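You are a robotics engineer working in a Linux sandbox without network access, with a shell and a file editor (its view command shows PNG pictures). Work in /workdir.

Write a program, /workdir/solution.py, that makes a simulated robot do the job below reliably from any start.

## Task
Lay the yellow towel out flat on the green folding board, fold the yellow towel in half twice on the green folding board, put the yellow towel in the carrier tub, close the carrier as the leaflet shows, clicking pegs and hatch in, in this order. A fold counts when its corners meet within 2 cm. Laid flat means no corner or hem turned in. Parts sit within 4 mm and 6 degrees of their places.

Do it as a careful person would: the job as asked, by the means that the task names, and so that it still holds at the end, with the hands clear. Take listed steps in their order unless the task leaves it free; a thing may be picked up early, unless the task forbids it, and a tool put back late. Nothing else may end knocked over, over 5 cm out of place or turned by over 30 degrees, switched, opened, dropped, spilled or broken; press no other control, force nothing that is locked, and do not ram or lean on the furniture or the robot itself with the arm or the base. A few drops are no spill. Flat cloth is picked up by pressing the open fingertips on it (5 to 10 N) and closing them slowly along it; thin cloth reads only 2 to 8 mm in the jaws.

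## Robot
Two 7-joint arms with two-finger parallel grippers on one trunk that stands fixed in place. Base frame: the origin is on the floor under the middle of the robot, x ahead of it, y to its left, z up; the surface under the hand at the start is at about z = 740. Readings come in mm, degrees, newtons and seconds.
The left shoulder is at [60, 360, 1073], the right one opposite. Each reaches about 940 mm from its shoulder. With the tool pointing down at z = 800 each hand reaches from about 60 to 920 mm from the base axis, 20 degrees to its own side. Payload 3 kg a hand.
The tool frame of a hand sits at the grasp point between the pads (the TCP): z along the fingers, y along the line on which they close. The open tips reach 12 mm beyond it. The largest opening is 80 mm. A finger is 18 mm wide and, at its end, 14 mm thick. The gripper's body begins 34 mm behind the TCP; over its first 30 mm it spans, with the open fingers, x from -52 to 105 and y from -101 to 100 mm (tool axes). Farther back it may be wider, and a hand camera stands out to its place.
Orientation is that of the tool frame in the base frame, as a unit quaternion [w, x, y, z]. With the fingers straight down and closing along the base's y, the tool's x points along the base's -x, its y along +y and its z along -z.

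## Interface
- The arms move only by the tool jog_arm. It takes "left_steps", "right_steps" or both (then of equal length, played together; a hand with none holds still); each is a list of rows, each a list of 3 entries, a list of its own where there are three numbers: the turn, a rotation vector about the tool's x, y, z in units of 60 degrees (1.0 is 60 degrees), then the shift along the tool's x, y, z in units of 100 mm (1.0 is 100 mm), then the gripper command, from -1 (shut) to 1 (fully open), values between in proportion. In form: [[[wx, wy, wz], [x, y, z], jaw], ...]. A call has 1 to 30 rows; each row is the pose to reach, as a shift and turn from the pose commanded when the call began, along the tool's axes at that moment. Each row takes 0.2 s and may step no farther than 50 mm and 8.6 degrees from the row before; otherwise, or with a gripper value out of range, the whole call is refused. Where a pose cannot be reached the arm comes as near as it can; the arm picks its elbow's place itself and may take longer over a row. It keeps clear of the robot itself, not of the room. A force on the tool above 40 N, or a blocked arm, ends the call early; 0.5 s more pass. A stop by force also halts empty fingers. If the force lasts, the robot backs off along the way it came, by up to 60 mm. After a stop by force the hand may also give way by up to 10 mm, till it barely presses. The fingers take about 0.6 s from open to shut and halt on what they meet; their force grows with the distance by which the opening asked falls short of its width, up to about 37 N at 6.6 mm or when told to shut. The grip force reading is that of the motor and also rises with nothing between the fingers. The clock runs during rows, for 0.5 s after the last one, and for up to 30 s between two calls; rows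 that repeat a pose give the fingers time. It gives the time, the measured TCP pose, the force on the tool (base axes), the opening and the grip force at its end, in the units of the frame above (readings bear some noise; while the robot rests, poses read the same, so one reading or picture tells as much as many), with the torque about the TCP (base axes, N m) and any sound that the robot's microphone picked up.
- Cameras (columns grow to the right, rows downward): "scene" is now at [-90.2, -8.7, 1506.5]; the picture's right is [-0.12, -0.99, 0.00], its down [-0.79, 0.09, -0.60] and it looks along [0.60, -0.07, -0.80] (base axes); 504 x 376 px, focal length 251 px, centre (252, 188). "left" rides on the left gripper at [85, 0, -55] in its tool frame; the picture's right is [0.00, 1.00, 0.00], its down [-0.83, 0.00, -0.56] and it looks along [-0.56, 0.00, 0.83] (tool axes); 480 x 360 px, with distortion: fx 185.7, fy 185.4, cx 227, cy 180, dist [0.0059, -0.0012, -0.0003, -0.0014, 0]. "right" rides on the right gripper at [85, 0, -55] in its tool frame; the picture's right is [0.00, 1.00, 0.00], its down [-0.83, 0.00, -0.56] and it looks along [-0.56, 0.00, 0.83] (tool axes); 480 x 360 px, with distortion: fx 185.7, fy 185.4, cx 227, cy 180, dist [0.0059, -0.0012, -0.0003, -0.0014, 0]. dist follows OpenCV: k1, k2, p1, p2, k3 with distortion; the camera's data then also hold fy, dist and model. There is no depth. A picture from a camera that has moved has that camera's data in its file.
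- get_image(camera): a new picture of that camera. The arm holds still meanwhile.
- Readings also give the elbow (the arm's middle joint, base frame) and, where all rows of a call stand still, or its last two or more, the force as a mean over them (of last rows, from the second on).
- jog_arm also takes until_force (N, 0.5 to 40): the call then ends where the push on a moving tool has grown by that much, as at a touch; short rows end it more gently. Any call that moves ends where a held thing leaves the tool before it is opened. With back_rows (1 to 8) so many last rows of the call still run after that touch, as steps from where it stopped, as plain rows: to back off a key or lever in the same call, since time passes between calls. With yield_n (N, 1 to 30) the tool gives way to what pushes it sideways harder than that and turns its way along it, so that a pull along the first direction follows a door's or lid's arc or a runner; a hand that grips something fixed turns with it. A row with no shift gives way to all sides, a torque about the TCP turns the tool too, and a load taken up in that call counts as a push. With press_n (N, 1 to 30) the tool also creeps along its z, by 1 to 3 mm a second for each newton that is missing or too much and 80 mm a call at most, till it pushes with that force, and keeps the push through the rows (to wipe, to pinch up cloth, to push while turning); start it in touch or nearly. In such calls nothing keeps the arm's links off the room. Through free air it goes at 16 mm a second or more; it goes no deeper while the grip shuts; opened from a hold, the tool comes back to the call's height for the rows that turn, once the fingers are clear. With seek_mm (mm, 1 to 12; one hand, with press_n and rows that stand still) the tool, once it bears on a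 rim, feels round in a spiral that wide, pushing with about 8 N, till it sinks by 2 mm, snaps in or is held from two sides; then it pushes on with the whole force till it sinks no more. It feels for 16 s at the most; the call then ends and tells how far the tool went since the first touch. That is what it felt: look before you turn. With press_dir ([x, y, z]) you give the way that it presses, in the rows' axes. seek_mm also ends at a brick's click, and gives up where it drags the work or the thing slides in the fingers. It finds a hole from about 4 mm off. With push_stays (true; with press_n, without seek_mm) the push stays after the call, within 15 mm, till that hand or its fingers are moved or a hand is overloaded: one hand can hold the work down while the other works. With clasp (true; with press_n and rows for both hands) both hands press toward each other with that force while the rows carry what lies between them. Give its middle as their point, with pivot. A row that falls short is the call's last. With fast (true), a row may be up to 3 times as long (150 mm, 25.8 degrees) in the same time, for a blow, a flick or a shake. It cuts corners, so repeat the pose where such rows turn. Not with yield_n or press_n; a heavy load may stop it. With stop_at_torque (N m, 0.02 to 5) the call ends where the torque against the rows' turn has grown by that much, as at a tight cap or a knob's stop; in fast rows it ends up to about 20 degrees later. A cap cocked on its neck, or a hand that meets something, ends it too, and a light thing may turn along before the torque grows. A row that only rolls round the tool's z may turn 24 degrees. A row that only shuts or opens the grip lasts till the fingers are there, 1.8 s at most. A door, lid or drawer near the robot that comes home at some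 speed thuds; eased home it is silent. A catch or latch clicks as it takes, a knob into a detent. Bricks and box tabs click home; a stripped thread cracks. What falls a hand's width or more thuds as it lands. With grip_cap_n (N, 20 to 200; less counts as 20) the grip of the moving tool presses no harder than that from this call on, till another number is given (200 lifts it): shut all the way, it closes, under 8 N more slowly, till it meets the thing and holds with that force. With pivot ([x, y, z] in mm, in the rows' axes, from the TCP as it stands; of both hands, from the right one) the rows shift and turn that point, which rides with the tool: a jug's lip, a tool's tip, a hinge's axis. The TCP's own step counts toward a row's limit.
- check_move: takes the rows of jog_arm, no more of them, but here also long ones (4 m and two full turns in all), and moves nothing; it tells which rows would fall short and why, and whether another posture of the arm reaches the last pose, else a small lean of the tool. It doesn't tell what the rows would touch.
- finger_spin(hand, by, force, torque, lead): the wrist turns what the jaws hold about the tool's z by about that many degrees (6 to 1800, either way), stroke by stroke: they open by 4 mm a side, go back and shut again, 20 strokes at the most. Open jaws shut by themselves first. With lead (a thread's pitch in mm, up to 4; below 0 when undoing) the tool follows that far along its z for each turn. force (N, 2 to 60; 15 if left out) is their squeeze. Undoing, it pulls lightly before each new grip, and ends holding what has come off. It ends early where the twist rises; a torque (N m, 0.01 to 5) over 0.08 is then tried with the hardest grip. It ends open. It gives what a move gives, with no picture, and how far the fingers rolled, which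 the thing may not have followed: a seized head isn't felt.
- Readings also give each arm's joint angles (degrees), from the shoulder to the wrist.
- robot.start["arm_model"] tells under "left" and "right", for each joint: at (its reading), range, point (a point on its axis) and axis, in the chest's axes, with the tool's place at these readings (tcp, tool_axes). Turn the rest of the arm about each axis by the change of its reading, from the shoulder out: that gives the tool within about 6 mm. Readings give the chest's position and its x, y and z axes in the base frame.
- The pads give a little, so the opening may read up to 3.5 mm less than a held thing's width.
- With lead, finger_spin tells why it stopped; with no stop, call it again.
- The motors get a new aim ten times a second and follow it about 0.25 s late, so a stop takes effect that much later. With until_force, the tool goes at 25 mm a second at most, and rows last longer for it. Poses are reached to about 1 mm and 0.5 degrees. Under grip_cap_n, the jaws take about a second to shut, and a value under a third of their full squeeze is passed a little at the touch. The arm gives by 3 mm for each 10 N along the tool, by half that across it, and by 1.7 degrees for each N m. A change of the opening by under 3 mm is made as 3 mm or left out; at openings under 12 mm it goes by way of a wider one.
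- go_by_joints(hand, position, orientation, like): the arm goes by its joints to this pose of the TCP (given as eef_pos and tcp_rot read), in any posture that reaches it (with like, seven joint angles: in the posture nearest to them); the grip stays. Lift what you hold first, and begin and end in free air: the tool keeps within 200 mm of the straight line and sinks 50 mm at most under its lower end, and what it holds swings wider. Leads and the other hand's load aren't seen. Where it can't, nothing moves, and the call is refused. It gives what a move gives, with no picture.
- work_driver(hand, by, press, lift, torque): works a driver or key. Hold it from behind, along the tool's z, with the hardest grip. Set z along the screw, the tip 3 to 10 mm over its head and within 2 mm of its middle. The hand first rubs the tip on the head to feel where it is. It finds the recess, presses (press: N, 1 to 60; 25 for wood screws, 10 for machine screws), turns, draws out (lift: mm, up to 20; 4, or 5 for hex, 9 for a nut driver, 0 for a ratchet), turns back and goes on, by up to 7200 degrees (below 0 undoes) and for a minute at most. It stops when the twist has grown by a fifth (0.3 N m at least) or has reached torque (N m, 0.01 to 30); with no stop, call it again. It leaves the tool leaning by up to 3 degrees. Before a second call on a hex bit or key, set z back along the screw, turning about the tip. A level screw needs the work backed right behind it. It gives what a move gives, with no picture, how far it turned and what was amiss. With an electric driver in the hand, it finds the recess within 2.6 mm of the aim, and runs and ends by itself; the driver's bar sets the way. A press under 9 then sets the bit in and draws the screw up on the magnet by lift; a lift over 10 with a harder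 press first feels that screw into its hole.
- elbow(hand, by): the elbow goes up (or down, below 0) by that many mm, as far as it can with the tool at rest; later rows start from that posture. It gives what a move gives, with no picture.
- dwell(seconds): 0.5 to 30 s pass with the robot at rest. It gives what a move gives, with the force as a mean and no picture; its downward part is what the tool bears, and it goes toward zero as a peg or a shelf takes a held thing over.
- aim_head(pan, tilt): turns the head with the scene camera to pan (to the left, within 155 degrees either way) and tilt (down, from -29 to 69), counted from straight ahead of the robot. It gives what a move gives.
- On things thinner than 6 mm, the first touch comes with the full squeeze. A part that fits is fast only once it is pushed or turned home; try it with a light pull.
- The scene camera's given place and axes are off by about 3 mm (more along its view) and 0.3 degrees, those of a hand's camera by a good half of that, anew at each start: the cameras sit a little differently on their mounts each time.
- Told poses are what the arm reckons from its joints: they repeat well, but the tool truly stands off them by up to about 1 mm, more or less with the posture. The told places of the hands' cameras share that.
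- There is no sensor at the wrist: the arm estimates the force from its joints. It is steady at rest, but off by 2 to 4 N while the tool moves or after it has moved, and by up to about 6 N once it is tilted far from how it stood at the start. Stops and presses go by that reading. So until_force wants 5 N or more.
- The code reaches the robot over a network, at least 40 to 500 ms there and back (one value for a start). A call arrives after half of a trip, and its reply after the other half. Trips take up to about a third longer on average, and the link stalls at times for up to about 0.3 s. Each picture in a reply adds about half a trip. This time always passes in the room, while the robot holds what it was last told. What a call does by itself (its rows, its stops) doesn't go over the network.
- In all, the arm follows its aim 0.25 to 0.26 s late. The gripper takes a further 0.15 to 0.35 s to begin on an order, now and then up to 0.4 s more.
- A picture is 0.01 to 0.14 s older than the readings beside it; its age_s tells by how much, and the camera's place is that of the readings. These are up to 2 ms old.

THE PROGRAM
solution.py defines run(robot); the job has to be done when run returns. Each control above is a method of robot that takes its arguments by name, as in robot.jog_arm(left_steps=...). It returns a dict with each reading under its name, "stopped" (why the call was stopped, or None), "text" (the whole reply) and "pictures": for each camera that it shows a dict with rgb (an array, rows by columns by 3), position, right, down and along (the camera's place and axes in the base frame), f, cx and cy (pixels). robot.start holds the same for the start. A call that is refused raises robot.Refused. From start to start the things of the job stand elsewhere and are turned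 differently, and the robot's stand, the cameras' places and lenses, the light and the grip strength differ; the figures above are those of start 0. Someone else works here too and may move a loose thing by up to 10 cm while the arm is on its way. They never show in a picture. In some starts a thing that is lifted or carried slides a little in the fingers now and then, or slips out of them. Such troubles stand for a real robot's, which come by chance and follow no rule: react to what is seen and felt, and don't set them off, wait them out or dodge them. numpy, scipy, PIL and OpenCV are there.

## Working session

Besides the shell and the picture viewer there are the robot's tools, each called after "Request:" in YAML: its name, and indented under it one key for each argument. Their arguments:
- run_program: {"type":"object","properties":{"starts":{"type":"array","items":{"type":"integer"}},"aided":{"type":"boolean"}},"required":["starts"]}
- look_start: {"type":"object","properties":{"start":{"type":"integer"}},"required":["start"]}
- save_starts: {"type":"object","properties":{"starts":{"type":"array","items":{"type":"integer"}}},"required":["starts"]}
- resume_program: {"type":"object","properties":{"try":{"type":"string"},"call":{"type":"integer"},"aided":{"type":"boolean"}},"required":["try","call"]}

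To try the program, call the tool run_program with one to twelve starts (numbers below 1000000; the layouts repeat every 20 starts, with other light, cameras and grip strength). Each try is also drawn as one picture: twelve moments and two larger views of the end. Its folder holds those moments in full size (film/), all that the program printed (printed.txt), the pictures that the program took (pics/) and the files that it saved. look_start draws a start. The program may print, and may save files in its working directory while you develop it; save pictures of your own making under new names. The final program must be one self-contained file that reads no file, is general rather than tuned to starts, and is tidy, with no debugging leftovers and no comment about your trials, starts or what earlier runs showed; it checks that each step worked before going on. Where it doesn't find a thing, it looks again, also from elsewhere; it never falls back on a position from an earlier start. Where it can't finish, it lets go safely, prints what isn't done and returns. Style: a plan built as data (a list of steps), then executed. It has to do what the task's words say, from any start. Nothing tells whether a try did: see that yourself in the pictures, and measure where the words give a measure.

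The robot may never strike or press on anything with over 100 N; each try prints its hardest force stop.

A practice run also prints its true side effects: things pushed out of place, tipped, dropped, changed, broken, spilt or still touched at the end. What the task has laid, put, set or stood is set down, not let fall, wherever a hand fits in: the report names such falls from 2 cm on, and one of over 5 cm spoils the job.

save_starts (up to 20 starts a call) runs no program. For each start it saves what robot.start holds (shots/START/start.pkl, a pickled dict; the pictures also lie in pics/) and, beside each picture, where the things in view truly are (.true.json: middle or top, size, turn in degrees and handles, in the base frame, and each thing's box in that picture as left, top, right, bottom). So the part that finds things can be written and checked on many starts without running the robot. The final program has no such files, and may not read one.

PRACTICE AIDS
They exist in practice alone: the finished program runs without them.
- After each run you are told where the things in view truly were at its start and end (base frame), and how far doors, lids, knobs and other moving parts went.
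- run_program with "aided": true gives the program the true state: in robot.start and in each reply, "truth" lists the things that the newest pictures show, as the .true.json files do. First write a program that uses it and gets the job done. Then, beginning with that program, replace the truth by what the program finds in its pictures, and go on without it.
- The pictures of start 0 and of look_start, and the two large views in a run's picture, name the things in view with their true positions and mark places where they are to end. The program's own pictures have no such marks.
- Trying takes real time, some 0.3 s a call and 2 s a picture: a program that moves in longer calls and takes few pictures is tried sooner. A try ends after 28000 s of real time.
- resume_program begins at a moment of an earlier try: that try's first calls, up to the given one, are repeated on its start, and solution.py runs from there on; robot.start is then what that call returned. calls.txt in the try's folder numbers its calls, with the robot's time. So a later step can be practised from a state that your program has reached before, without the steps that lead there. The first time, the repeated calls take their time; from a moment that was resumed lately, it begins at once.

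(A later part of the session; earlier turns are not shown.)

```bash
cd /workdir/dev; ls; wc -l p*.py; cat build.sh; cat d9.py; cat d6.py; cat devtail.py
```

```text
base0.py
build.sh
d1.py
d2.py
d3.py
d4.py
d5.py
d6.py
d7.py
d8.py
d9.py
devtail.py
ds.py
e1.py
e2.py
e3.py
e4.py
e5.py
e6.py
e7.py
e8.py
e9.py
k.py
last.sh
lg.sh
m1.py
m2.py
m3.py
mont.py
old_p6.txt
old_p6_straddle.txt
old_stow.txt
p0_head.py
p1_geometry.py
p2_camera.py
p3_arm.py
p4_robot.py
p5_find.py
p6_towel.py
p7_parts.py
p8_plan.py
st.sh
sv.py
t1.py
t10.py
t11.py
t12.py
t13.py
t14.py
t15.py
t16.py
t17.py
t18.py
t19.py
t2.py
t20.py
t21.py
t22.py
t23.py
t24.py
t25.py
t26.py
t27.py
t28.py
t29.py
t3.py
t30.py
t31.py
t32.py
t33.py
t34.py
t35.py
t36.py
t37.py
t38.py
t39.py
t4.py
t40.py
t41.py
t42.py
t43.py
t44.py
t45.py
t5.py
t6.py
t7.py
t8.py
t9.py
tl.sh
v1.py
vt.py
   73 p0_head.py
   85 p1_geometry.py
  219 p2_camera.py
  129 p3_arm.py
  219 p4_robot.py
  259 p5_find.py
  455 p6_towel.py
  301 p7_parts.py
   85 p8_plan.py
 1825 total
cd /workdir/dev; cat p0_head.py p1_geometry.py p2_camera.py p3_arm.py p4_robot.py p5_find.py $(ls p[6-9]*.py 2>/dev/null) > k.py
[ -n "$1" ] && cat k.py devtail.py $1 > ../solution.py
printf '\ndef log(*a): print(*[np.round(x,1) if isinstance(x,(float,np.ndarray)) else x for x in a])\n' >> k.py
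def run(robot):
    import os; global STOW_WIDE
    STOW_WIDE = (62.0, 54.0, 70.0)[int(os.getcwd().split('start')[-1].split('/')[0]) % 3] if 'start' in os.getcwd() else 62.0; log('VARIANT', STOW_WIDE)
    robot = Spy(robot); job = Job(robot)
    left = job.execute(PLAN[:9])
    log('END', robot.n, robot.last['time'], [s.words for s in left])
NAMES = {'cover': 'carrier cover', 'tub': 'carrier tub', 'peg': 'cover peg', 'hatch': 'feeding hatch', 'bottle': 'drinking bottle'}
def run(robot):
    robot = Spy(robot); job = Job(robot)
    left = job.execute(PLAN)
    if left and len(left) > 6:
        log('NOT DONE', left[0].words); left = job.execute(PLAN[-6:])
    log('END', robot.n, robot.last['time'], [s.words for s in left])
    print(len(left), 'steps left')


# ================================================================ development only
import pickle, time, traceback, builtins
def log(*a):
    with open('log.txt', 'a') as f:
        f.write(' '.join(np.array2string(x, precision=1, suppress_small=True, max_line_width=300, separator=',').replace(' ', '').replace('\n', '') if isinstance(x, np.ndarray) else f'{x:.1f}' if isinstance(x, float) else str(x) for x in a) + '\n')
class Spy:
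    def __init__(s, robot):
        s.r, s.start, s.Refused, s.n, s.last, s.truth = robot, robot.start, robot.Refused, 0, robot.start, robot.start.get('truth')
    def __getattr__(s, name):
        def call(**kw):
            s.n += 1
            try:
                r = getattr(s.r, name)(**kw)
            except s.Refused as e:
                log(f'#{s.n}', name, 'REFUSED', str(e)[:200]); raise
            if name == 'get_image':
                if 'truth' in r: s.truth = r['truth']
                p = dict(r['pictures'][kw['camera']]); p['rgb'] = cv2.imencode('.png', p['rgb'])[1]
                pickle.dump(dict(cam=kw['camera'], pic=p, truth=r.get('truth'), reading={k: v for k, v in s.last.items() if k not in ('pictures', 'truth', 'text')}), open(f'shot{s.n:03d}.pkl', 'wb'))
                log(f'#{s.n} picture', kw['camera'])
            elif 'time' in r:
                s.last = r
                hs = [kw['hand']] if 'hand' in kw else [h for h in HANDS if h + '_steps' in kw]
                extra = {k: v for k, v in kw.items() if k not in ('left_steps', 'right_steps', 'hand', 'position', 'orientation', 'like')}
                for h in hs:
                    log(f'#{s.n} t{r["time"]:.0f}', name[:3], h[0], np.array(r[h + '_eef_pos']), 'F', np.array(r[h + '_contact_force']).round().astype(int), 'op', r[h + '_opening'], 'g', round(r[h + '_gripper_force']), 'J', np.round(r[h + '_joint angles']).astype(int), ('like %s' % np.round(kw['like']).astype(int).tolist()) if 'like' in kw and np.abs(np.array(kw['like']) - r[h + '_joint angles']).max() > 8 else '', extra or '')
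                for l in r['text'].split('\n'):
                    if not l.startswith(('left_', 'right_', 'chest', 'head', 'time', 'left joints', 'right joints', 'truth', 'stops so far')): log('    |', l[:260])
            return r
        return call
    def true(s, name):
        t = [x for x in s.truth or [] if x['name'] == name]
        t = [x for x in t if 'centre' in x] or [dict(x, centre=x['top']) for x in t]
        return t or [x for x in s.start.get('truth') or [] if x['name'] == name and 'centre' in x]
    def towel(s):
        t = [x for x in s.truth or [] if x['name'] == 'yellow towel' and 'own_corners' in x]
        if t:
            C = np.array(t[0]['own_corners']); d = lambda i, j: round(float(np.linalg.norm((C[i] - C[j])[:2])), 1)
            g = max(d(i, j) for i in range(4) for j in range(4)); I = lambda v: v.round().astype(int)
            if g < 80: log('   TRUE4 BL', I(C[1]), 'TL', I(C[2] - C[1]), 'TR', I(C[3] - C[1]), 'BR', I(C[0] - C[1]), 'GAP', g)
            elif d(1, 2) < 80: log('   TRUE2 B', I(C[[1, 0], :2]), 'T-B', I((C[[2, 3]] - C[[1, 0]])[:, :2]))
            else: log('   TRUE1', I(C[[2, 3, 0, 1], :2]), 'z', C[2, 2], t[0]['top_z'], t[0]['lies_open'] * 100)
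MODEL = {'left': {'at': [4.62, 5.75, 3.71, 122.81, -0.43, 51.37, 8.68], 'range': [[-164.0, 164.0], [-99.0, 99.0], [-164.0, 164.0], [6.0, 174.0], [-164.0, 164.0], [-33.0, 179.0], [-209.0, 119.0]], 'point': [[60.0, 360.0, 0.0], [60.0, 360.0, 0.0], [91.6, 357.4, 314.4], [172.8, 345.5, 306.2], [520.6, 293.5, 131.4], [520.6, 293.5, 131.4], [607.8, 280.3, 24.5]], 'axis': [[0.0, 0.0, -1.0], [0.0806, 0.9967, 0.0], [-0.0999, 0.0081, -0.995], [0.1447, 0.9895, -0.0065], [-0.7732, 0.1172, 0.6232], [0.1494, 0.9888, -0.0006], [-0.0013, 0.0008, 1.0]], 'slides': [False, False, False, False, False, False, False], 'tcp': [607.9, 280.2, -75.5], 'tool_axes': [[-1.0, -0.0015, -0.0013], [-0.0015, 1.0, -0.0008], [0.0013, -0.0008, -1.0]]}, 'right': {'at': [15.6, 4.52, 5.15, 116.25, -0.47, 59.26, 20.98], 'range': [[-164.0, 164.0], [-99.0, 99.0], [-164.0, 164.0], [6.0, 174.0], [-164.0, 164.0], [-33.0, 179.0], [-209.0, 119.0]], 'point': [[60.0, -360.0, 0.0], [60.0, -360.0, 0.0], [84.0, -353.3, 315.0], [160.9, -324.1, 308.6], [508.6, -191.5, 183.1], [508.6, -191.5, 183.1], [590.8, -160.0, 76.1]], 'axis': [[0.0, 0.0, 1.0], [-0.2689, 0.9632, 0.0], [0.0758, 0.0212, 0.9969], [-0.3541, 0.9352, 0.0071], [0.8025, 0.3077, -0.5113], [-0.358, 0.9337, 0.0], [-0.0001, -0.0001, -1.0]], 'slides': [False, False, False, False, False, False, False], 'tcp': [590.8, -160.0, -23.9], 'tool_axes': [[-1.0, 0.0, 0.0001], [0.0, 1.0, -0.0001], [-0.0001, -0.0001, -1.0]]}}
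def resumed(robot):
    """Hands etc. for a resumed try; things from the truth."""
    robot = Spy(robot)
    r = robot.dwell(seconds=0.5); robot.start = dict(r, arm_model=MODEL)
    H = Hands(robot); E = Eyes(robot, H)
    for h in HANDS: H.grip[h] = min(80, max(0, round(H.opening(h))))
    return robot, H, E, Towel(H, E), Parts(H, E)
NAMES = {'cover': 'carrier cover', 'tub': 'carrier tub', 'peg': 'cover peg', 'hatch': 'feeding hatch', 'bottle': 'drinking bottle'}
def report(robot, H, *names):
    for n in names:
        log('   TRUE', n, *[np.round(t['centre']).astype(int) for t in robot.true(NAMES[kind_of(n)])])
```

```bash
cd /workdir/dev; cat p0_head.py p1_geometry.py p2_camera.py p3_arm.py
```

```text
"""Fold the towel twice, lay it in the tub and close the carrier as the leaflet shows.

Lengths are in mm, angles in degrees, forces in newtons; poses are 4 x 4 frames.
"""
import collections
import itertools

import cv2
import numpy as np
from scipy.optimize import least_squares, minimize
from scipy.spatial.transform import Rotation

X, Y, Z = np.eye(3)
LEFT, RIGHT = HANDS = ('left', 'right')
SIDE = {LEFT: 1, RIGHT: -1}
OTHER = {LEFT: RIGHT, RIGHT: LEFT}

# The robot.
TIP = 12.0
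OPEN = 80.0
CAMERA_AT = np.array([85.0, 0.0, -55.0])
CAMERA_LEAN = 34.2
PAD_MIDDLE = (0.4, 5.0, 1.9)
ELBOW_RANGE = (32.0, 166.0)
JOINT_ROOM = 22.0
OTHER_SHOULDER_ROOM = 275.0
POSTURES = ((0, 15, 0, 120, 0, 50, -45), (45, 25, -55, 120, 25, 50, -45), (-45, 25, 55, 120, -25, 50, -45),
            (-45, 10, 55, 155, 140, -10, -130), (25, 10, -45, 158, -125, -10, 90),
            (-60, 8, 50, 160, -140, 0, -60), (60, 8, -50, 160, 140, 0, -100))
NO_LOAD = np.empty((0, 4))
CRUISE = 900.0
DETOURS = ((520, 300, 1060, 0), (430, 290, 1000, 0), (450, 650, 1050, 40))

# The large things: each frame lies in the middle of the underside, with x along the table's depth once in place.
TABLE = 740.0
BOARD_TOP = TABLE + 16
PLATE = 73.0
SEAT = 53.0
COVER_LEVELS = (TABLE, BOARD_TOP, TABLE + SEAT)
SHEET = (420.0, 300.0)
SHEET_LEAN = 28.0

# The small parts are turned bodies, as (z, radius); each frame lies in the middle of what the jaws take.
PROFILES = {
    'peg': ((-26.5, 2.5), (-24.5, 4), (-8.5, 4), (-8.5, 10), (8.5, 10)),
    'hatch': ((-19.5, 23), (-11, 23), (-11, 28), (-8, 28), (-8, 10), (8, 10)),
    'bottle': ((-60, 3), (-43, 3), (-43, 13), (-32, 13), (-32, 17), (32, 17)),
}
RADII = {'peg': 10.0, 'hatch': 10.0, 'bottle': 17.0}

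# Boxes that hold each thing, by two corners.
SHAPES = {
    'board': [((-150, -205, 0), (150, 205, 16))],
    'tub': [((-128, -98, 0), (128, 98, 62)), ((-159, -16, 38), (159, 16, 53))],
    'cover': [((-128, -98, 0), (128, 98, PLATE)), ((-132, -102, 0), (132, 102, 13)),
              ((-159, -16, 0), (159, 16, 8.5)), ((-7, -35, PLATE), (7, 35, 110))],
    'leaflet': [((0, -210, -45), (300, 210, 1)), ((140, -210, -90), (300, 210, 0))],
    'peg-block': [((-50, -28, 0), (50, 28, 22))],
    'bottle-block': [((-70, -32, 0), (70, 32, 22)), ((-52, -18, 0), (52, 18, 34))],
    'peg': [((-10, -10, -8.5), (10, 10, 8.5)), ((-4, -4, -26.5), (4, 4, 0))],
    'hatch': [((-26, -26, -19.5), (26, 26, -8)), ((-10, -10, -8), (10, 10, 8))],
    'bottle': [((-17, -17, -43), (17, 17, 32)), ((-4, -4, -60), (4, 4, 0))],
}

# Colours as log(red / green), log(blue / green) under white light.
COLOURS = {'red': (1.0, -0.7), 'blue': (-0.62, 0.33), 'lime': (-0.66, -0.72), 'green': (-0.39, -0.13),
           'wood': (0.2, -0.42), 'yellow': (0.28, -1.2), 'pale': (-0.115, 0.07)}


class Trouble(Exception):
    """A try at a step did not work."""


# ---------------------------------------------------------------- geometry

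def unit(vector):
    vector = np.asarray(vector, float)
    return vector / np.linalg.norm(vector, axis=-1, keepdims=True)


def turn(axis, degrees):
    return Rotation.from_rotvec(unit(axis) * np.radians(degrees)).as_matrix()


def heading(vector):
    return np.degrees(np.arctan2(vector[1], vector[0]))


def toward(degrees):
    return np.array([np.cos(np.radians(degrees)), np.sin(np.radians(degrees)), 0.0])


def wrap(degrees, period=360):
    return (degrees + period / 2) % period - period / 2


def at_height(point, z):
    return np.array([point[0], point[1], z], float)


def span(a, b):
    """Level distance between two points."""
    return float(np.hypot(a[0] - b[0], a[1] - b[1]))


def tool(yaw=0.0, pitch=0.0, roll=0.0):
    """Fingers down with the camera behind them, facing yaw; pitch points them forward."""
    return turn(Z, yaw) @ turn(Y, -pitch) @ turn(X, roll) @ np.diag([-1.0, 1.0, -1.0])


def frame(position, rotation=np.eye(3)):
    pose = np.eye(4)
    pose[:3, :3], pose[:3, 3] = rotation, position
    return pose


def level(x, y, z, yaw):
    return frame([x, y, z], turn(Z, yaw))


def shifted(pose, by):
    return frame(pose[:3, 3] + by, pose[:3, :3])


def backed(pose, distance):
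    return shifted(pose, -distance * pose[:3, 2])


def carry(pose, points):
    """Points of a frame, in the frame above it."""
    return np.asarray(points, float) @ pose[:3, :3].T + pose[:3, 3]


def rotation_vectors(matrices):
    """Axis times angle, in radians, for many rotations."""
    axes = (matrices - matrices.transpose(0, 2, 1))[:, [2, 0, 1], [1, 2, 0]]
    sines = np.linalg.norm(axes, axis=1) + 1e-12
    return axes * (np.arctan2(sines, np.trace(matrices, axis1=1, axis2=2) - 1) / sines)[:, None]


def angle_between(a, b):
    return np.degrees(Rotation.from_matrix(a[:3, :3].T @ b[:3, :3]).magnitude())


def blend(a, b, share):
    swing = Rotation.from_matrix(a[:3, :3].T @ b[:3, :3]).as_rotvec()
    return frame(a[:3, 3] + (b[:3, 3] - a[:3, 3]) * share,
                 a[:3, :3] @ Rotation.from_rotvec(swing * share).as_matrix())


def lattice(*values):
    return np.array(list(itertools.product(*values)), float)


def kind_of(name):
    return name.split()[0]


# ---------------------------------------------------------------- pictures

class Picture:
    """One picture with its camera, white-balanced, and with the hand's own parts masked."""

    def __init__(self, raw, white=None, hand=None, opening=OPEN):
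        self.position = np.array(raw['position'], float)
        self.axes = unit([raw['right'], raw['down'], raw['along']])
        self.lens = np.array([[raw['f'], 0, raw['cx']], [0, raw.get('fy', raw['f']), raw['cy']], [0, 0, 1]], float)
        self.distortion = np.array(raw.get('dist', np.zeros(5)), float)
        self.hand, self.opening = hand, opening
        self.rgb = np.asarray(raw['rgb'], np.float32) + 4
        self.seen = np.ones(self.rgb.shape[:2], bool)
        self.white = self.table_tint() if white is None else white
        self.rgb /= self.white.astype(np.float32)
        self.light = self.rgb.mean(2)
        soft = np.log(cv2.GaussianBlur(self.rgb, (0, 0), 0.7))
        self.chroma = np.dstack([soft[..., 0] - soft[..., 1], soft[..., 2] - soft[..., 1]])

    def project(self, points):
        local = (np.asarray(points, float) - self.position) @ self.axes.T
        x, y = np.moveaxis(np.clip(local[..., :2] / np.maximum(local[..., 2:], 1), -3, 3), -1, 0)
        k1, k2, p1, p2, _ = self.distortion
        square = x * x + y * y
        radial = 1 + square * (k1 + square * k2)
        bent = np.stack([x * radial + 2 * p1 * x * y + p2 * (square + 2 * x * x),
                         y * radial + 2 * p2 * x * y + p1 * (square + 2 * y * y)], -1)
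        return bent * np.diag(self.lens)[:2] + self.lens[:2, 2]

    def rays(self, pixels):
        flat = cv2.undistortPoints(np.asarray(pixels, float).reshape(-1, 1, 2), self.lens, self.distortion)[:, 0]
        return flat @ self.axes[:2] + self.axes[2]

    def on_level(self, pixels, z):
        rays = self.rays(pixels)
        return self.position + rays * (z - self.position[2]) / np.minimum(rays[:, 2:], -1e-3)

    def sample(self, layer, points):
        """A layer's values at a two-dimensional array of points; NaN where they are not seen."""
        pixels = self.project(points).astype(np.float32)
        return cv2.remap(np.where(self.seen, layer, np.nan).astype(np.float32), pixels[..., 0], pixels[..., 1],
                         cv2.INTER_LINEAR, borderValue=np.nan)

    def table_tint(self):
        """The colour cast, from the grey table."""
        spots = lattice(np.arange(300, 860, 8), np.arange(-560, 560, 8), [TABLE])[None]
        colours = np.stack([self.sample(self.rgb[..., band], spots)[0] for band in range(3)], 1)
        colours = colours[(colours.min(1) > 50) & (colours.max(1) < 256)]
        tints, tint = np.log(colours / colours[:, 1:2]), np.zeros(3)
        for radius in (0.45, 0.25, 0.12, 0.07):
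            near = tints[np.linalg.norm(tints - tint, axis=1) < radius]
            tint = np.median(near, 0) if len(near) else tint
        return np.exp(tint)

    def colour(self, name):
        """How fully each pixel has one of the things' colours: 0 for grey and other hues, about 1 for it."""
        sample = np.array(COLOURS[name])
        along = self.chroma @ sample / (sample @ sample)
        across = np.abs(self.chroma @ [-sample[1], sample[0]]) / (sample @ sample)
        return np.where(across < 0.1 + 0.28 * along, along, 0).clip(0, None)

    def mix(self, *weights):
        return self.rgb @ np.array(weights, np.float32)

    def cover_up(self, points, grow):
        """The pixels within the outline of some points."""
        mask = np.zeros(self.seen.shape, np.uint8)
        local = (points - self.position) @ self.axes.T
        points = points[np.abs(local[:, :2]).max(1) < 3 * local[:, 2]]
        if len(points):
            cv2.fillConvexPoly(mask, cv2.convexHull(self.project(points).round().astype(np.int32)), 1)
        return cv2.dilate(mask, np.ones((2 * grow + 1,) * 2, np.uint8)) > 0

    def mask_hand(self):
        half = self.opening / 2
        parts = [lattice([-15, 15], [-102, 102], [-34, -50])]
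        for side in (-1, 1):
            parts.append(lattice([-9, 9], side * (half + np.array([0, 14])), [-6, TIP]))
            parts.append(np.vstack([lattice([-10, 10], side * (half + np.array([6, 15])), [-3]),
                                    lattice([-12, 12], side * (half + np.array([8, 27])), [-24, -34])]))
        for part in parts:
            self.seen &= ~self.cover_up(carry(self.hand, part), 3)

    def place_by_pads(self):
        """Where in the tool frame the camera sits, by the two black finger pads; None if they are unclear."""
        system, target = np.zeros((3, 3)), np.zeros(3)
        for side in (-1, 1):
            pad = np.array(PAD_MIDDLE) * [1, side, 1] + [0, side * self.opening / 2, 0]
            u, v = self.project(carry(self.hand, pad)).round().astype(int)
            patch = self.light[v - 36:v + 37, u - 30:u + 31]
            black = np.median(patch[30:43, 24:37])
            _, labels = cv2.connectedComponents((patch < black + 22).astype(np.uint8))
            blob = cv2.morphologyEx((labels == labels[36, 30]).astype(np.uint8), cv2.MORPH_CLOSE, np.ones((7, 7)))
            rim = cv2.dilate(blob, np.ones((7, 7))) > cv2.dilate(blob, np.ones((5, 5)))
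            if not 900 < blob.sum() < 1500 or np.percentile(patch[rim], 10) < black + 32:
                return None
            around = cv2.blur(patch * rim, (13, 13)) / np.maximum(cv2.blur(rim.astype(np.float32), (13, 13)), 1e-3)
            weight = np.clip((around - patch) / np.maximum(around - black, 1), 0, 1) * cv2.dilate(blob, np.ones((5, 5)))
            moments = cv2.moments(np.maximum(weight, cv2.erode(blob, np.ones((5, 5)))).astype(np.float32))
            middle = [u - 30 + moments['m10'] / moments['m00'], v - 36 + moments['m01'] / moments['m00']]
            ray = unit(self.rays(middle)[0] @ self.hand[:3, :3])
            system += np.eye(3) - np.outer(ray, ray)
            target += pad - ray * (ray @ pad)
        return np.linalg.solve(system, target)

    def patches(self, mask, z, lengths, widths):
        """Patches of a mask laid on a level, within ranges of size, as frames with x along them; largest first."""
        count, labels = cv2.connectedComponents((mask & self.seen).astype(np.uint8))
        found = []
        for label in 1 + np.flatnonzero(np.bincount(labels.ravel(), minlength=count)[1:] >= 4):
            points = self.on_level(np.argwhere(labels == label)[:, ::-1], z)
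            (x, y), (length, width), yaw = cv2.minAreaRect(points[:, :2].astype(np.float32))
            if length < width:
                length, width, yaw = width, length, yaw + 90
            pixel = np.linalg.norm([x, y, z] - self.position) / self.lens[0, 0]
            if (lengths[0] < length + pixel < lengths[1] and widths[0] < width + pixel < widths[1]
                    and 230 < x < 1100 and abs(y) < 750):
                found.append((len(points) * pixel ** 2, level(x, y, z, wrap(yaw, 180))))
        return [pose for _, pose in sorted(found, key=lambda patch: -patch[0])]


def rectangle(half_x, half_y, z, pitch, middle=(0, 0), corner=0.0, outward=1):
    """Points along a rectangle's sides, each with its normal: rows of x, y, z, nx, ny, nz."""
    rows = []
    for normal, depth, half in ((X, half_x, half_y), (-X, half_x, half_y), (Y, half_y, half_x), (-Y, half_y, half_x)):
        count = max(int(2 * (half - corner) / pitch), 1)
        for along in ((np.arange(count) + 0.5) / count * 2 - 1) * max(half - corner, 0):
            rows.append([*(normal * depth + np.cross(Z, normal) * along + [*middle, z]), *(outward * normal)])
    return np.array(rows)


def circle(x, radius, z, count, outward=1):
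    normals = np.array([toward(angle) for angle in np.arange(count) * 360 / count])
    return np.hstack([normals * radius + [x, 0, z], outward * normals])


def fit_edges(picture, layer, edges, pose, reaches, free=(0, 1, 5), wall=0.0):
    """Move a pose till the model's edges lie where the layer falls most steeply along their normals.

    free picks from the shifts along and the turns about the base's axes. Where a wall of that height faces
    the camera, its foot counts as the edge. Gives the pose and the share of the edges in view that agree.
    """
    agree = 0.0
    for reach in reaches:
        points, normals = carry(pose, edges[:, :3]), edges[:, 3:] @ pose[:3, :3].T
        points -= np.outer(((points - picture.position) * normals).sum(1) < 0, wall * pose[:3, 2])
        sight = points - picture.position
        pixel = np.median(sight @ picture.axes[2]) / picture.lens[0, 0]
        steps = np.arange(-reach - pixel, reach + 1.2 * pixel, pixel / 3)
        profiles = picture.sample(layer, points[:, None] + steps[None, :, None] * normals[:, None])
        used = np.isfinite(profiles).all(1)
        if used.sum() < max(8, len(edges) / 10):
            return pose, 0.0
        points, normals, sight = points[used], normals[used], sight[used]
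        fall = profiles[used, :-4] - profiles[used, 4:]
        strength = fall.max(1)
        near = np.abs(np.arange(fall.shape[1]) - fall.argmax(1)[:, None]) <= 6
        peak = np.clip(fall - strength[:, None] / 2, 0, None) * near + 1e-9
        offsets = peak @ steps[2:-2] / peak.sum(1)
        weights = np.clip(strength / max(np.percentile(strength, 70), 1e-6), 0.02, 1)
        lean = normals - np.outer((normals * sight).sum(1) / (sight @ pose[:3, 2]), pose[:3, 2])
        effect = np.hstack([lean, np.cross(points - pose[:3, 3], lean) / 100])[:, list(free)]
        change, miss = np.zeros(len(free)), offsets
        for width in np.geomspace(reach, 0.6 * pixel, 6):
            trust = weights / (1 + (miss / width) ** 2) ** 2
            change = np.linalg.solve(effect.T * trust @ effect + 0.02 * np.eye(len(free)), effect.T * trust @ offsets)
            miss = offsets - effect @ change
        twist = np.zeros(6)
        twist[list(free)] = change
        pose = frame(pose[:3, 3] + twist[:3], Rotation.from_rotvec(twist[3:] / 100).as_matrix() @ pose[:3, :3])
        agree = float(np.mean((np.abs(miss) < pixel) & (weights > 0.25)))
    return pose, agree


def fit_shape(picture, mask, profile, place, guesses, steps):
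    """Fit a turned body, given as (z, radius) along its axis, to a soft mask.

    place makes its pose from some numbers, which are tried from each guess. Gives the pose and the overlap.
    """
    ring = np.array([toward(angle) for angle in range(0, 360, 18)])
    rings = np.array([ring * radius + z * Z for z, radius in profile])
    pixels = np.vstack([picture.project(carry(place(guess), rings)).reshape(-1, 2) for guess in guesses])
    slack = 4 + 0.15 * np.ptp(pixels, axis=0).max()
    low, high = (pixels.min(0) - slack).astype(int), (pixels.max(0) + slack).astype(int)
    if (high - low).max() > 400:
        return place(guesses[0]), 0.0
    seen, observed = (cv2.warpAffine(layer.astype(np.float32), np.hstack([np.eye(2), -low[:, None]]), (high - low).tolist())
                      for layer in (picture.seen, mask * picture.seen))
    seen = seen > 0
    if not observed.any():
        return place(guesses[0]), 0.0
    zoom = int(np.clip(200 / (high - low).max(), 2, 6))

    def draw(numbers):
        outline = ((picture.project(carry(place(numbers), rings)) - low + 0.5) * zoom - 0.5) * 16
        canvas = np.zeros(np.array(seen.shape) * zoom, np.uint8)
        for pair in zip(outline, outline[1:]):
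            cv2.fillConvexPoly(canvas, cv2.convexHull(np.vstack(pair).astype(np.int32)), 255, shift=4)
        small = cv2.resize(canvas, seen.shape[::-1], interpolation=cv2.INTER_AREA).astype(np.float32)
        return cv2.GaussianBlur(small / 255, (0, 0), 1.0)

    def misfit(numbers):
        return float((np.abs(draw(numbers) - observed) ** 2)[seen].sum())

    def descend(numbers, scale, rounds):
        simplex = np.vstack([numbers, numbers + np.diag(steps) * scale])
        result = minimize(misfit, numbers, method='Nelder-Mead', options={'initial_simplex': simplex, 'maxfev': rounds})
        return result.fun, result.x

    starts = sorted((np.array(guess, float) for guess in guesses), key=misfit)[:3]
    _, best = min((descend(start, 1, 40) for start in starts), key=lambda result: result[0])
    _, best = descend(best, 0.3, 90)
    drawn = draw(best)
    shown = (drawn * seen).sum() / max(drawn.sum(), 1)
    near = seen & (cv2.dilate(drawn, np.ones((2 * int(slack / 2) + 1,) * 2)) > 0.3)
    overlap = np.minimum(drawn, observed)[near].sum() / max(np.maximum(drawn, observed)[near].sum(), 1)
    return place(best), float(overlap * shown ** 0.4)


# ---------------------------------------------------------------- arms and obstacles

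class Arm:
    """Kinematics of one arm, for many postures at once."""

    def __init__(self, model, chest):
        self.zero = np.array(model['at'], float)
        self.low, self.high = np.array(model['range'], float).T
        self.low[3], self.high[3] = ELBOW_RANGE
        self.points = carry(chest, model['point'])
        self.axes = unit(model['axis']) @ chest[:3, :3].T
        axes = Rotation.from_matrix(np.array(model['tool_axes'], float).T).as_matrix()
        self.tool = chest @ frame(model['tcp'], axes)

    def forward(self, angles):
        """Tool poses, and a point and the axis of each joint."""
        moved = np.tile(np.eye(4), (len(angles), 1, 1))
        points, axes = [], []
        for point, axis, angle in zip(self.points, self.axes, np.radians(angles - self.zero).T):
            points.append(moved[:, :3, :3] @ point + moved[:, :3, 3])
            axes.append(moved[:, :3, :3] @ axis)
            skew = np.cross(np.eye(3), axis)
            joint = np.tile(np.eye(4), (len(angles), 1, 1))
            joint[:, :3, :3] += (np.sin(angle)[:, None, None] * skew
                                 + (1 - np.cos(angle))[:, None, None] * (skew @ skew))
            joint[:, :3, 3] = point - joint[:, :3, :3] @ point
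            moved = moved @ joint
        return moved @ self.tool, np.stack(points, 1), np.stack(axes, 1)

    def strain(self, angles):
        """How awkward postures are, and the slope of that."""
        under = np.clip(1 - (angles - self.low) / JOINT_ROOM, 0, None)
        over = np.clip(1 - (self.high - angles) / JOINT_ROOM, 0, None)
        twist = np.array([0, 0, 0.4, 0, 0.2, 0, 0]) / 90 ** 2
        cost = (2 * under ** 2 + 2 * over ** 2 + twist * angles ** 2).sum(1)
        return cost, 4 * (over - under) / JOINT_ROOM + 2 * twist * angles

    def refine(self, poses, angles, rounds=12, free_roll=False):
        """Postures near the given ones that reach the poses, and their strain."""
        low, high = self.low + 1, self.high - 1
        if free_roll:
            low[6], high[6] = -np.inf, np.inf
        for count in range(rounds):
            reached, points, axes = self.forward(angles)
            swing = poses[:, :3, :3] @ reached[:, :3, :3].transpose(0, 2, 1)
            error = np.hstack([(poses[:, :3, 3] - reached[:, :3, 3]) / 200, rotation_vectors(swing)])
            levers = np.cross(axes, reached[:, None, :3, 3] - points) / 200
            jacobian = np.concatenate([levers, axes], 2).transpose(0, 2, 1)
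            ease = np.zeros_like(angles)
            if not free_roll and count < rounds - 3:
                ease = np.clip(-2.0 * self.strain(angles)[1], -0.15, 0.15)
            rest = error[..., None] - jacobian @ ease[..., None]
            gram = jacobian @ jacobian.transpose(0, 2, 1) + 0.004 * np.eye(6)
            step = ease + (jacobian.transpose(0, 2, 1) @ np.linalg.solve(gram, rest))[..., 0]
            step /= np.maximum(1, np.abs(step).max(1, keepdims=True) / 0.6)
            angles = np.clip(angles + np.degrees(step), low, high)
        apart = np.linalg.norm(points[:, 4] - self.points[1] * [1, -1, 1], axis=1) - OTHER_SHOULDER_ROOM
        reaches = (np.linalg.norm(error, axis=1) < 0.004) & (apart > 0)
        return angles, np.where(reaches, self.strain(angles)[0] + np.clip(1 - apart / 25, 0, 1) ** 2, np.inf)

    def postures(self, poses):
        """From each of the usual postures in turn, one that reaches each pose, and its strain."""
        out = poses[:, :3, 3] - self.points[0]
        facing = np.degrees(np.arctan2(out[:, 1], out[:, 0])) * np.sign(self.axes[0, 2])
        seeds = np.concatenate([np.array(seed, float) + np.outer(facing, np.eye(7)[0]) for seed in POSTURES])
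        targets = np.concatenate([poses] * len(POSTURES))
        angles, _ = self.refine(targets, seeds, 8, free_roll=True)
        middle = (self.low[6] + self.high[6]) / 2
        angles[:, 6] = middle + wrap(angles[:, 6] - middle)
        return self.refine(targets, angles, 20)

    def solve(self, poses):
        """The easiest posture for each pose, and its strain (infinite out of reach)."""
        return easiest(*self.postures(np.asarray(poses)))

    def links(self, angles):
        """Tool poses, and balls (x, y, z, radius) that hold the forearm and the wrist."""
        poses, points, _ = self.forward(angles)
        shares = np.linspace(0, 1, 6)[None, :, None]
        centres = points[:, 3, None] * (1 - shares) + points[:, 4, None] * shares
        return poses, np.concatenate([centres, np.full((len(angles), 6, 1), 68.0)], 2)


def easiest(angles, costs):
    """Of the postures found for each pose, the one that costs least."""
    costs = costs.reshape(len(POSTURES), -1)
    return angles.reshape(*costs.shape, 7)[costs.argmin(0), np.arange(costs.shape[1])], costs.min(0)


def hand_balls(opening, margin=0.0):
    """The hand as balls (x, y, z, radius) in the tool frame; the fingertips get no margin."""
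    half = opening / 2
    tips = [lattice([-8, 8], side * (half + np.array([1, 13])), [0, 11], [1]) for side in (-1, 1)]
    parts = [lattice([-11, 11], side * (half + np.array([out - 10, out])), [z], [1])
             for side in (-1, 1) for out, z in ((21, -12), (29, -24))]
    parts += [lattice([-14, 14], np.linspace(-92, 92, 15), [-40], [6]),
              lattice([-14, 14], np.linspace(-96, 96, 9), [-56], [8]),
              lattice([-22, 22], np.linspace(-90, 90, 7), [-80, -100], [11]),
              lattice([-49, -31], [-12, 12], [-48, -63, -78], [4]),
              lattice([0], [0], [-125, -160, -200], [50]),
              lattice([0], [0], [-240], [55])]
    parts += [lattice([x], [-11, 11], [z], [3]) for x, z in ((93, -50), (76, -62), (108, -68), (92, -80), (52, -82))]
    return np.vstack([np.vstack(tips), np.vstack(parts) + [0, 0, 0, margin]])


def box(pose, low, high):
    """An obstacle from two corners in a thing's frame: the way into its axes, and its half sizes."""
    low, high = np.array(low, float), np.array(high, float)
    return np.linalg.inv(pose @ frame((low + high) / 2)), (high - low) / 2


def clearance(balls, boxes):
    """Least distance from each set of balls to the boxes."""
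    least = np.full(len(balls), np.inf)
    centres = balls[..., :3].reshape(-1, 3).T
    for inward, half in boxes:
        beyond = np.abs(inward[:3, :3] @ centres + inward[:3, 3:]) - half[:, None]
        distance = np.sqrt((np.maximum(beyond, 0) ** 2).sum(0)) + np.minimum(beyond.max(0), 0)
        least = np.minimum(least, (distance.reshape(balls.shape[:2]) - balls[..., 3]).min(1))
    return least


def posed(balls, poses):
    """Balls of the tool frame in the base frame, for each tool pose."""
    poses = np.asarray(poses)
    centres = balls[:, :3] @ poses[:, :3, :3].transpose(0, 2, 1) + poses[:, None, :3, 3]
    return np.concatenate([centres, np.broadcast_to(balls[:, 3:], centres.shape[:2] + (1,))], 2)
```

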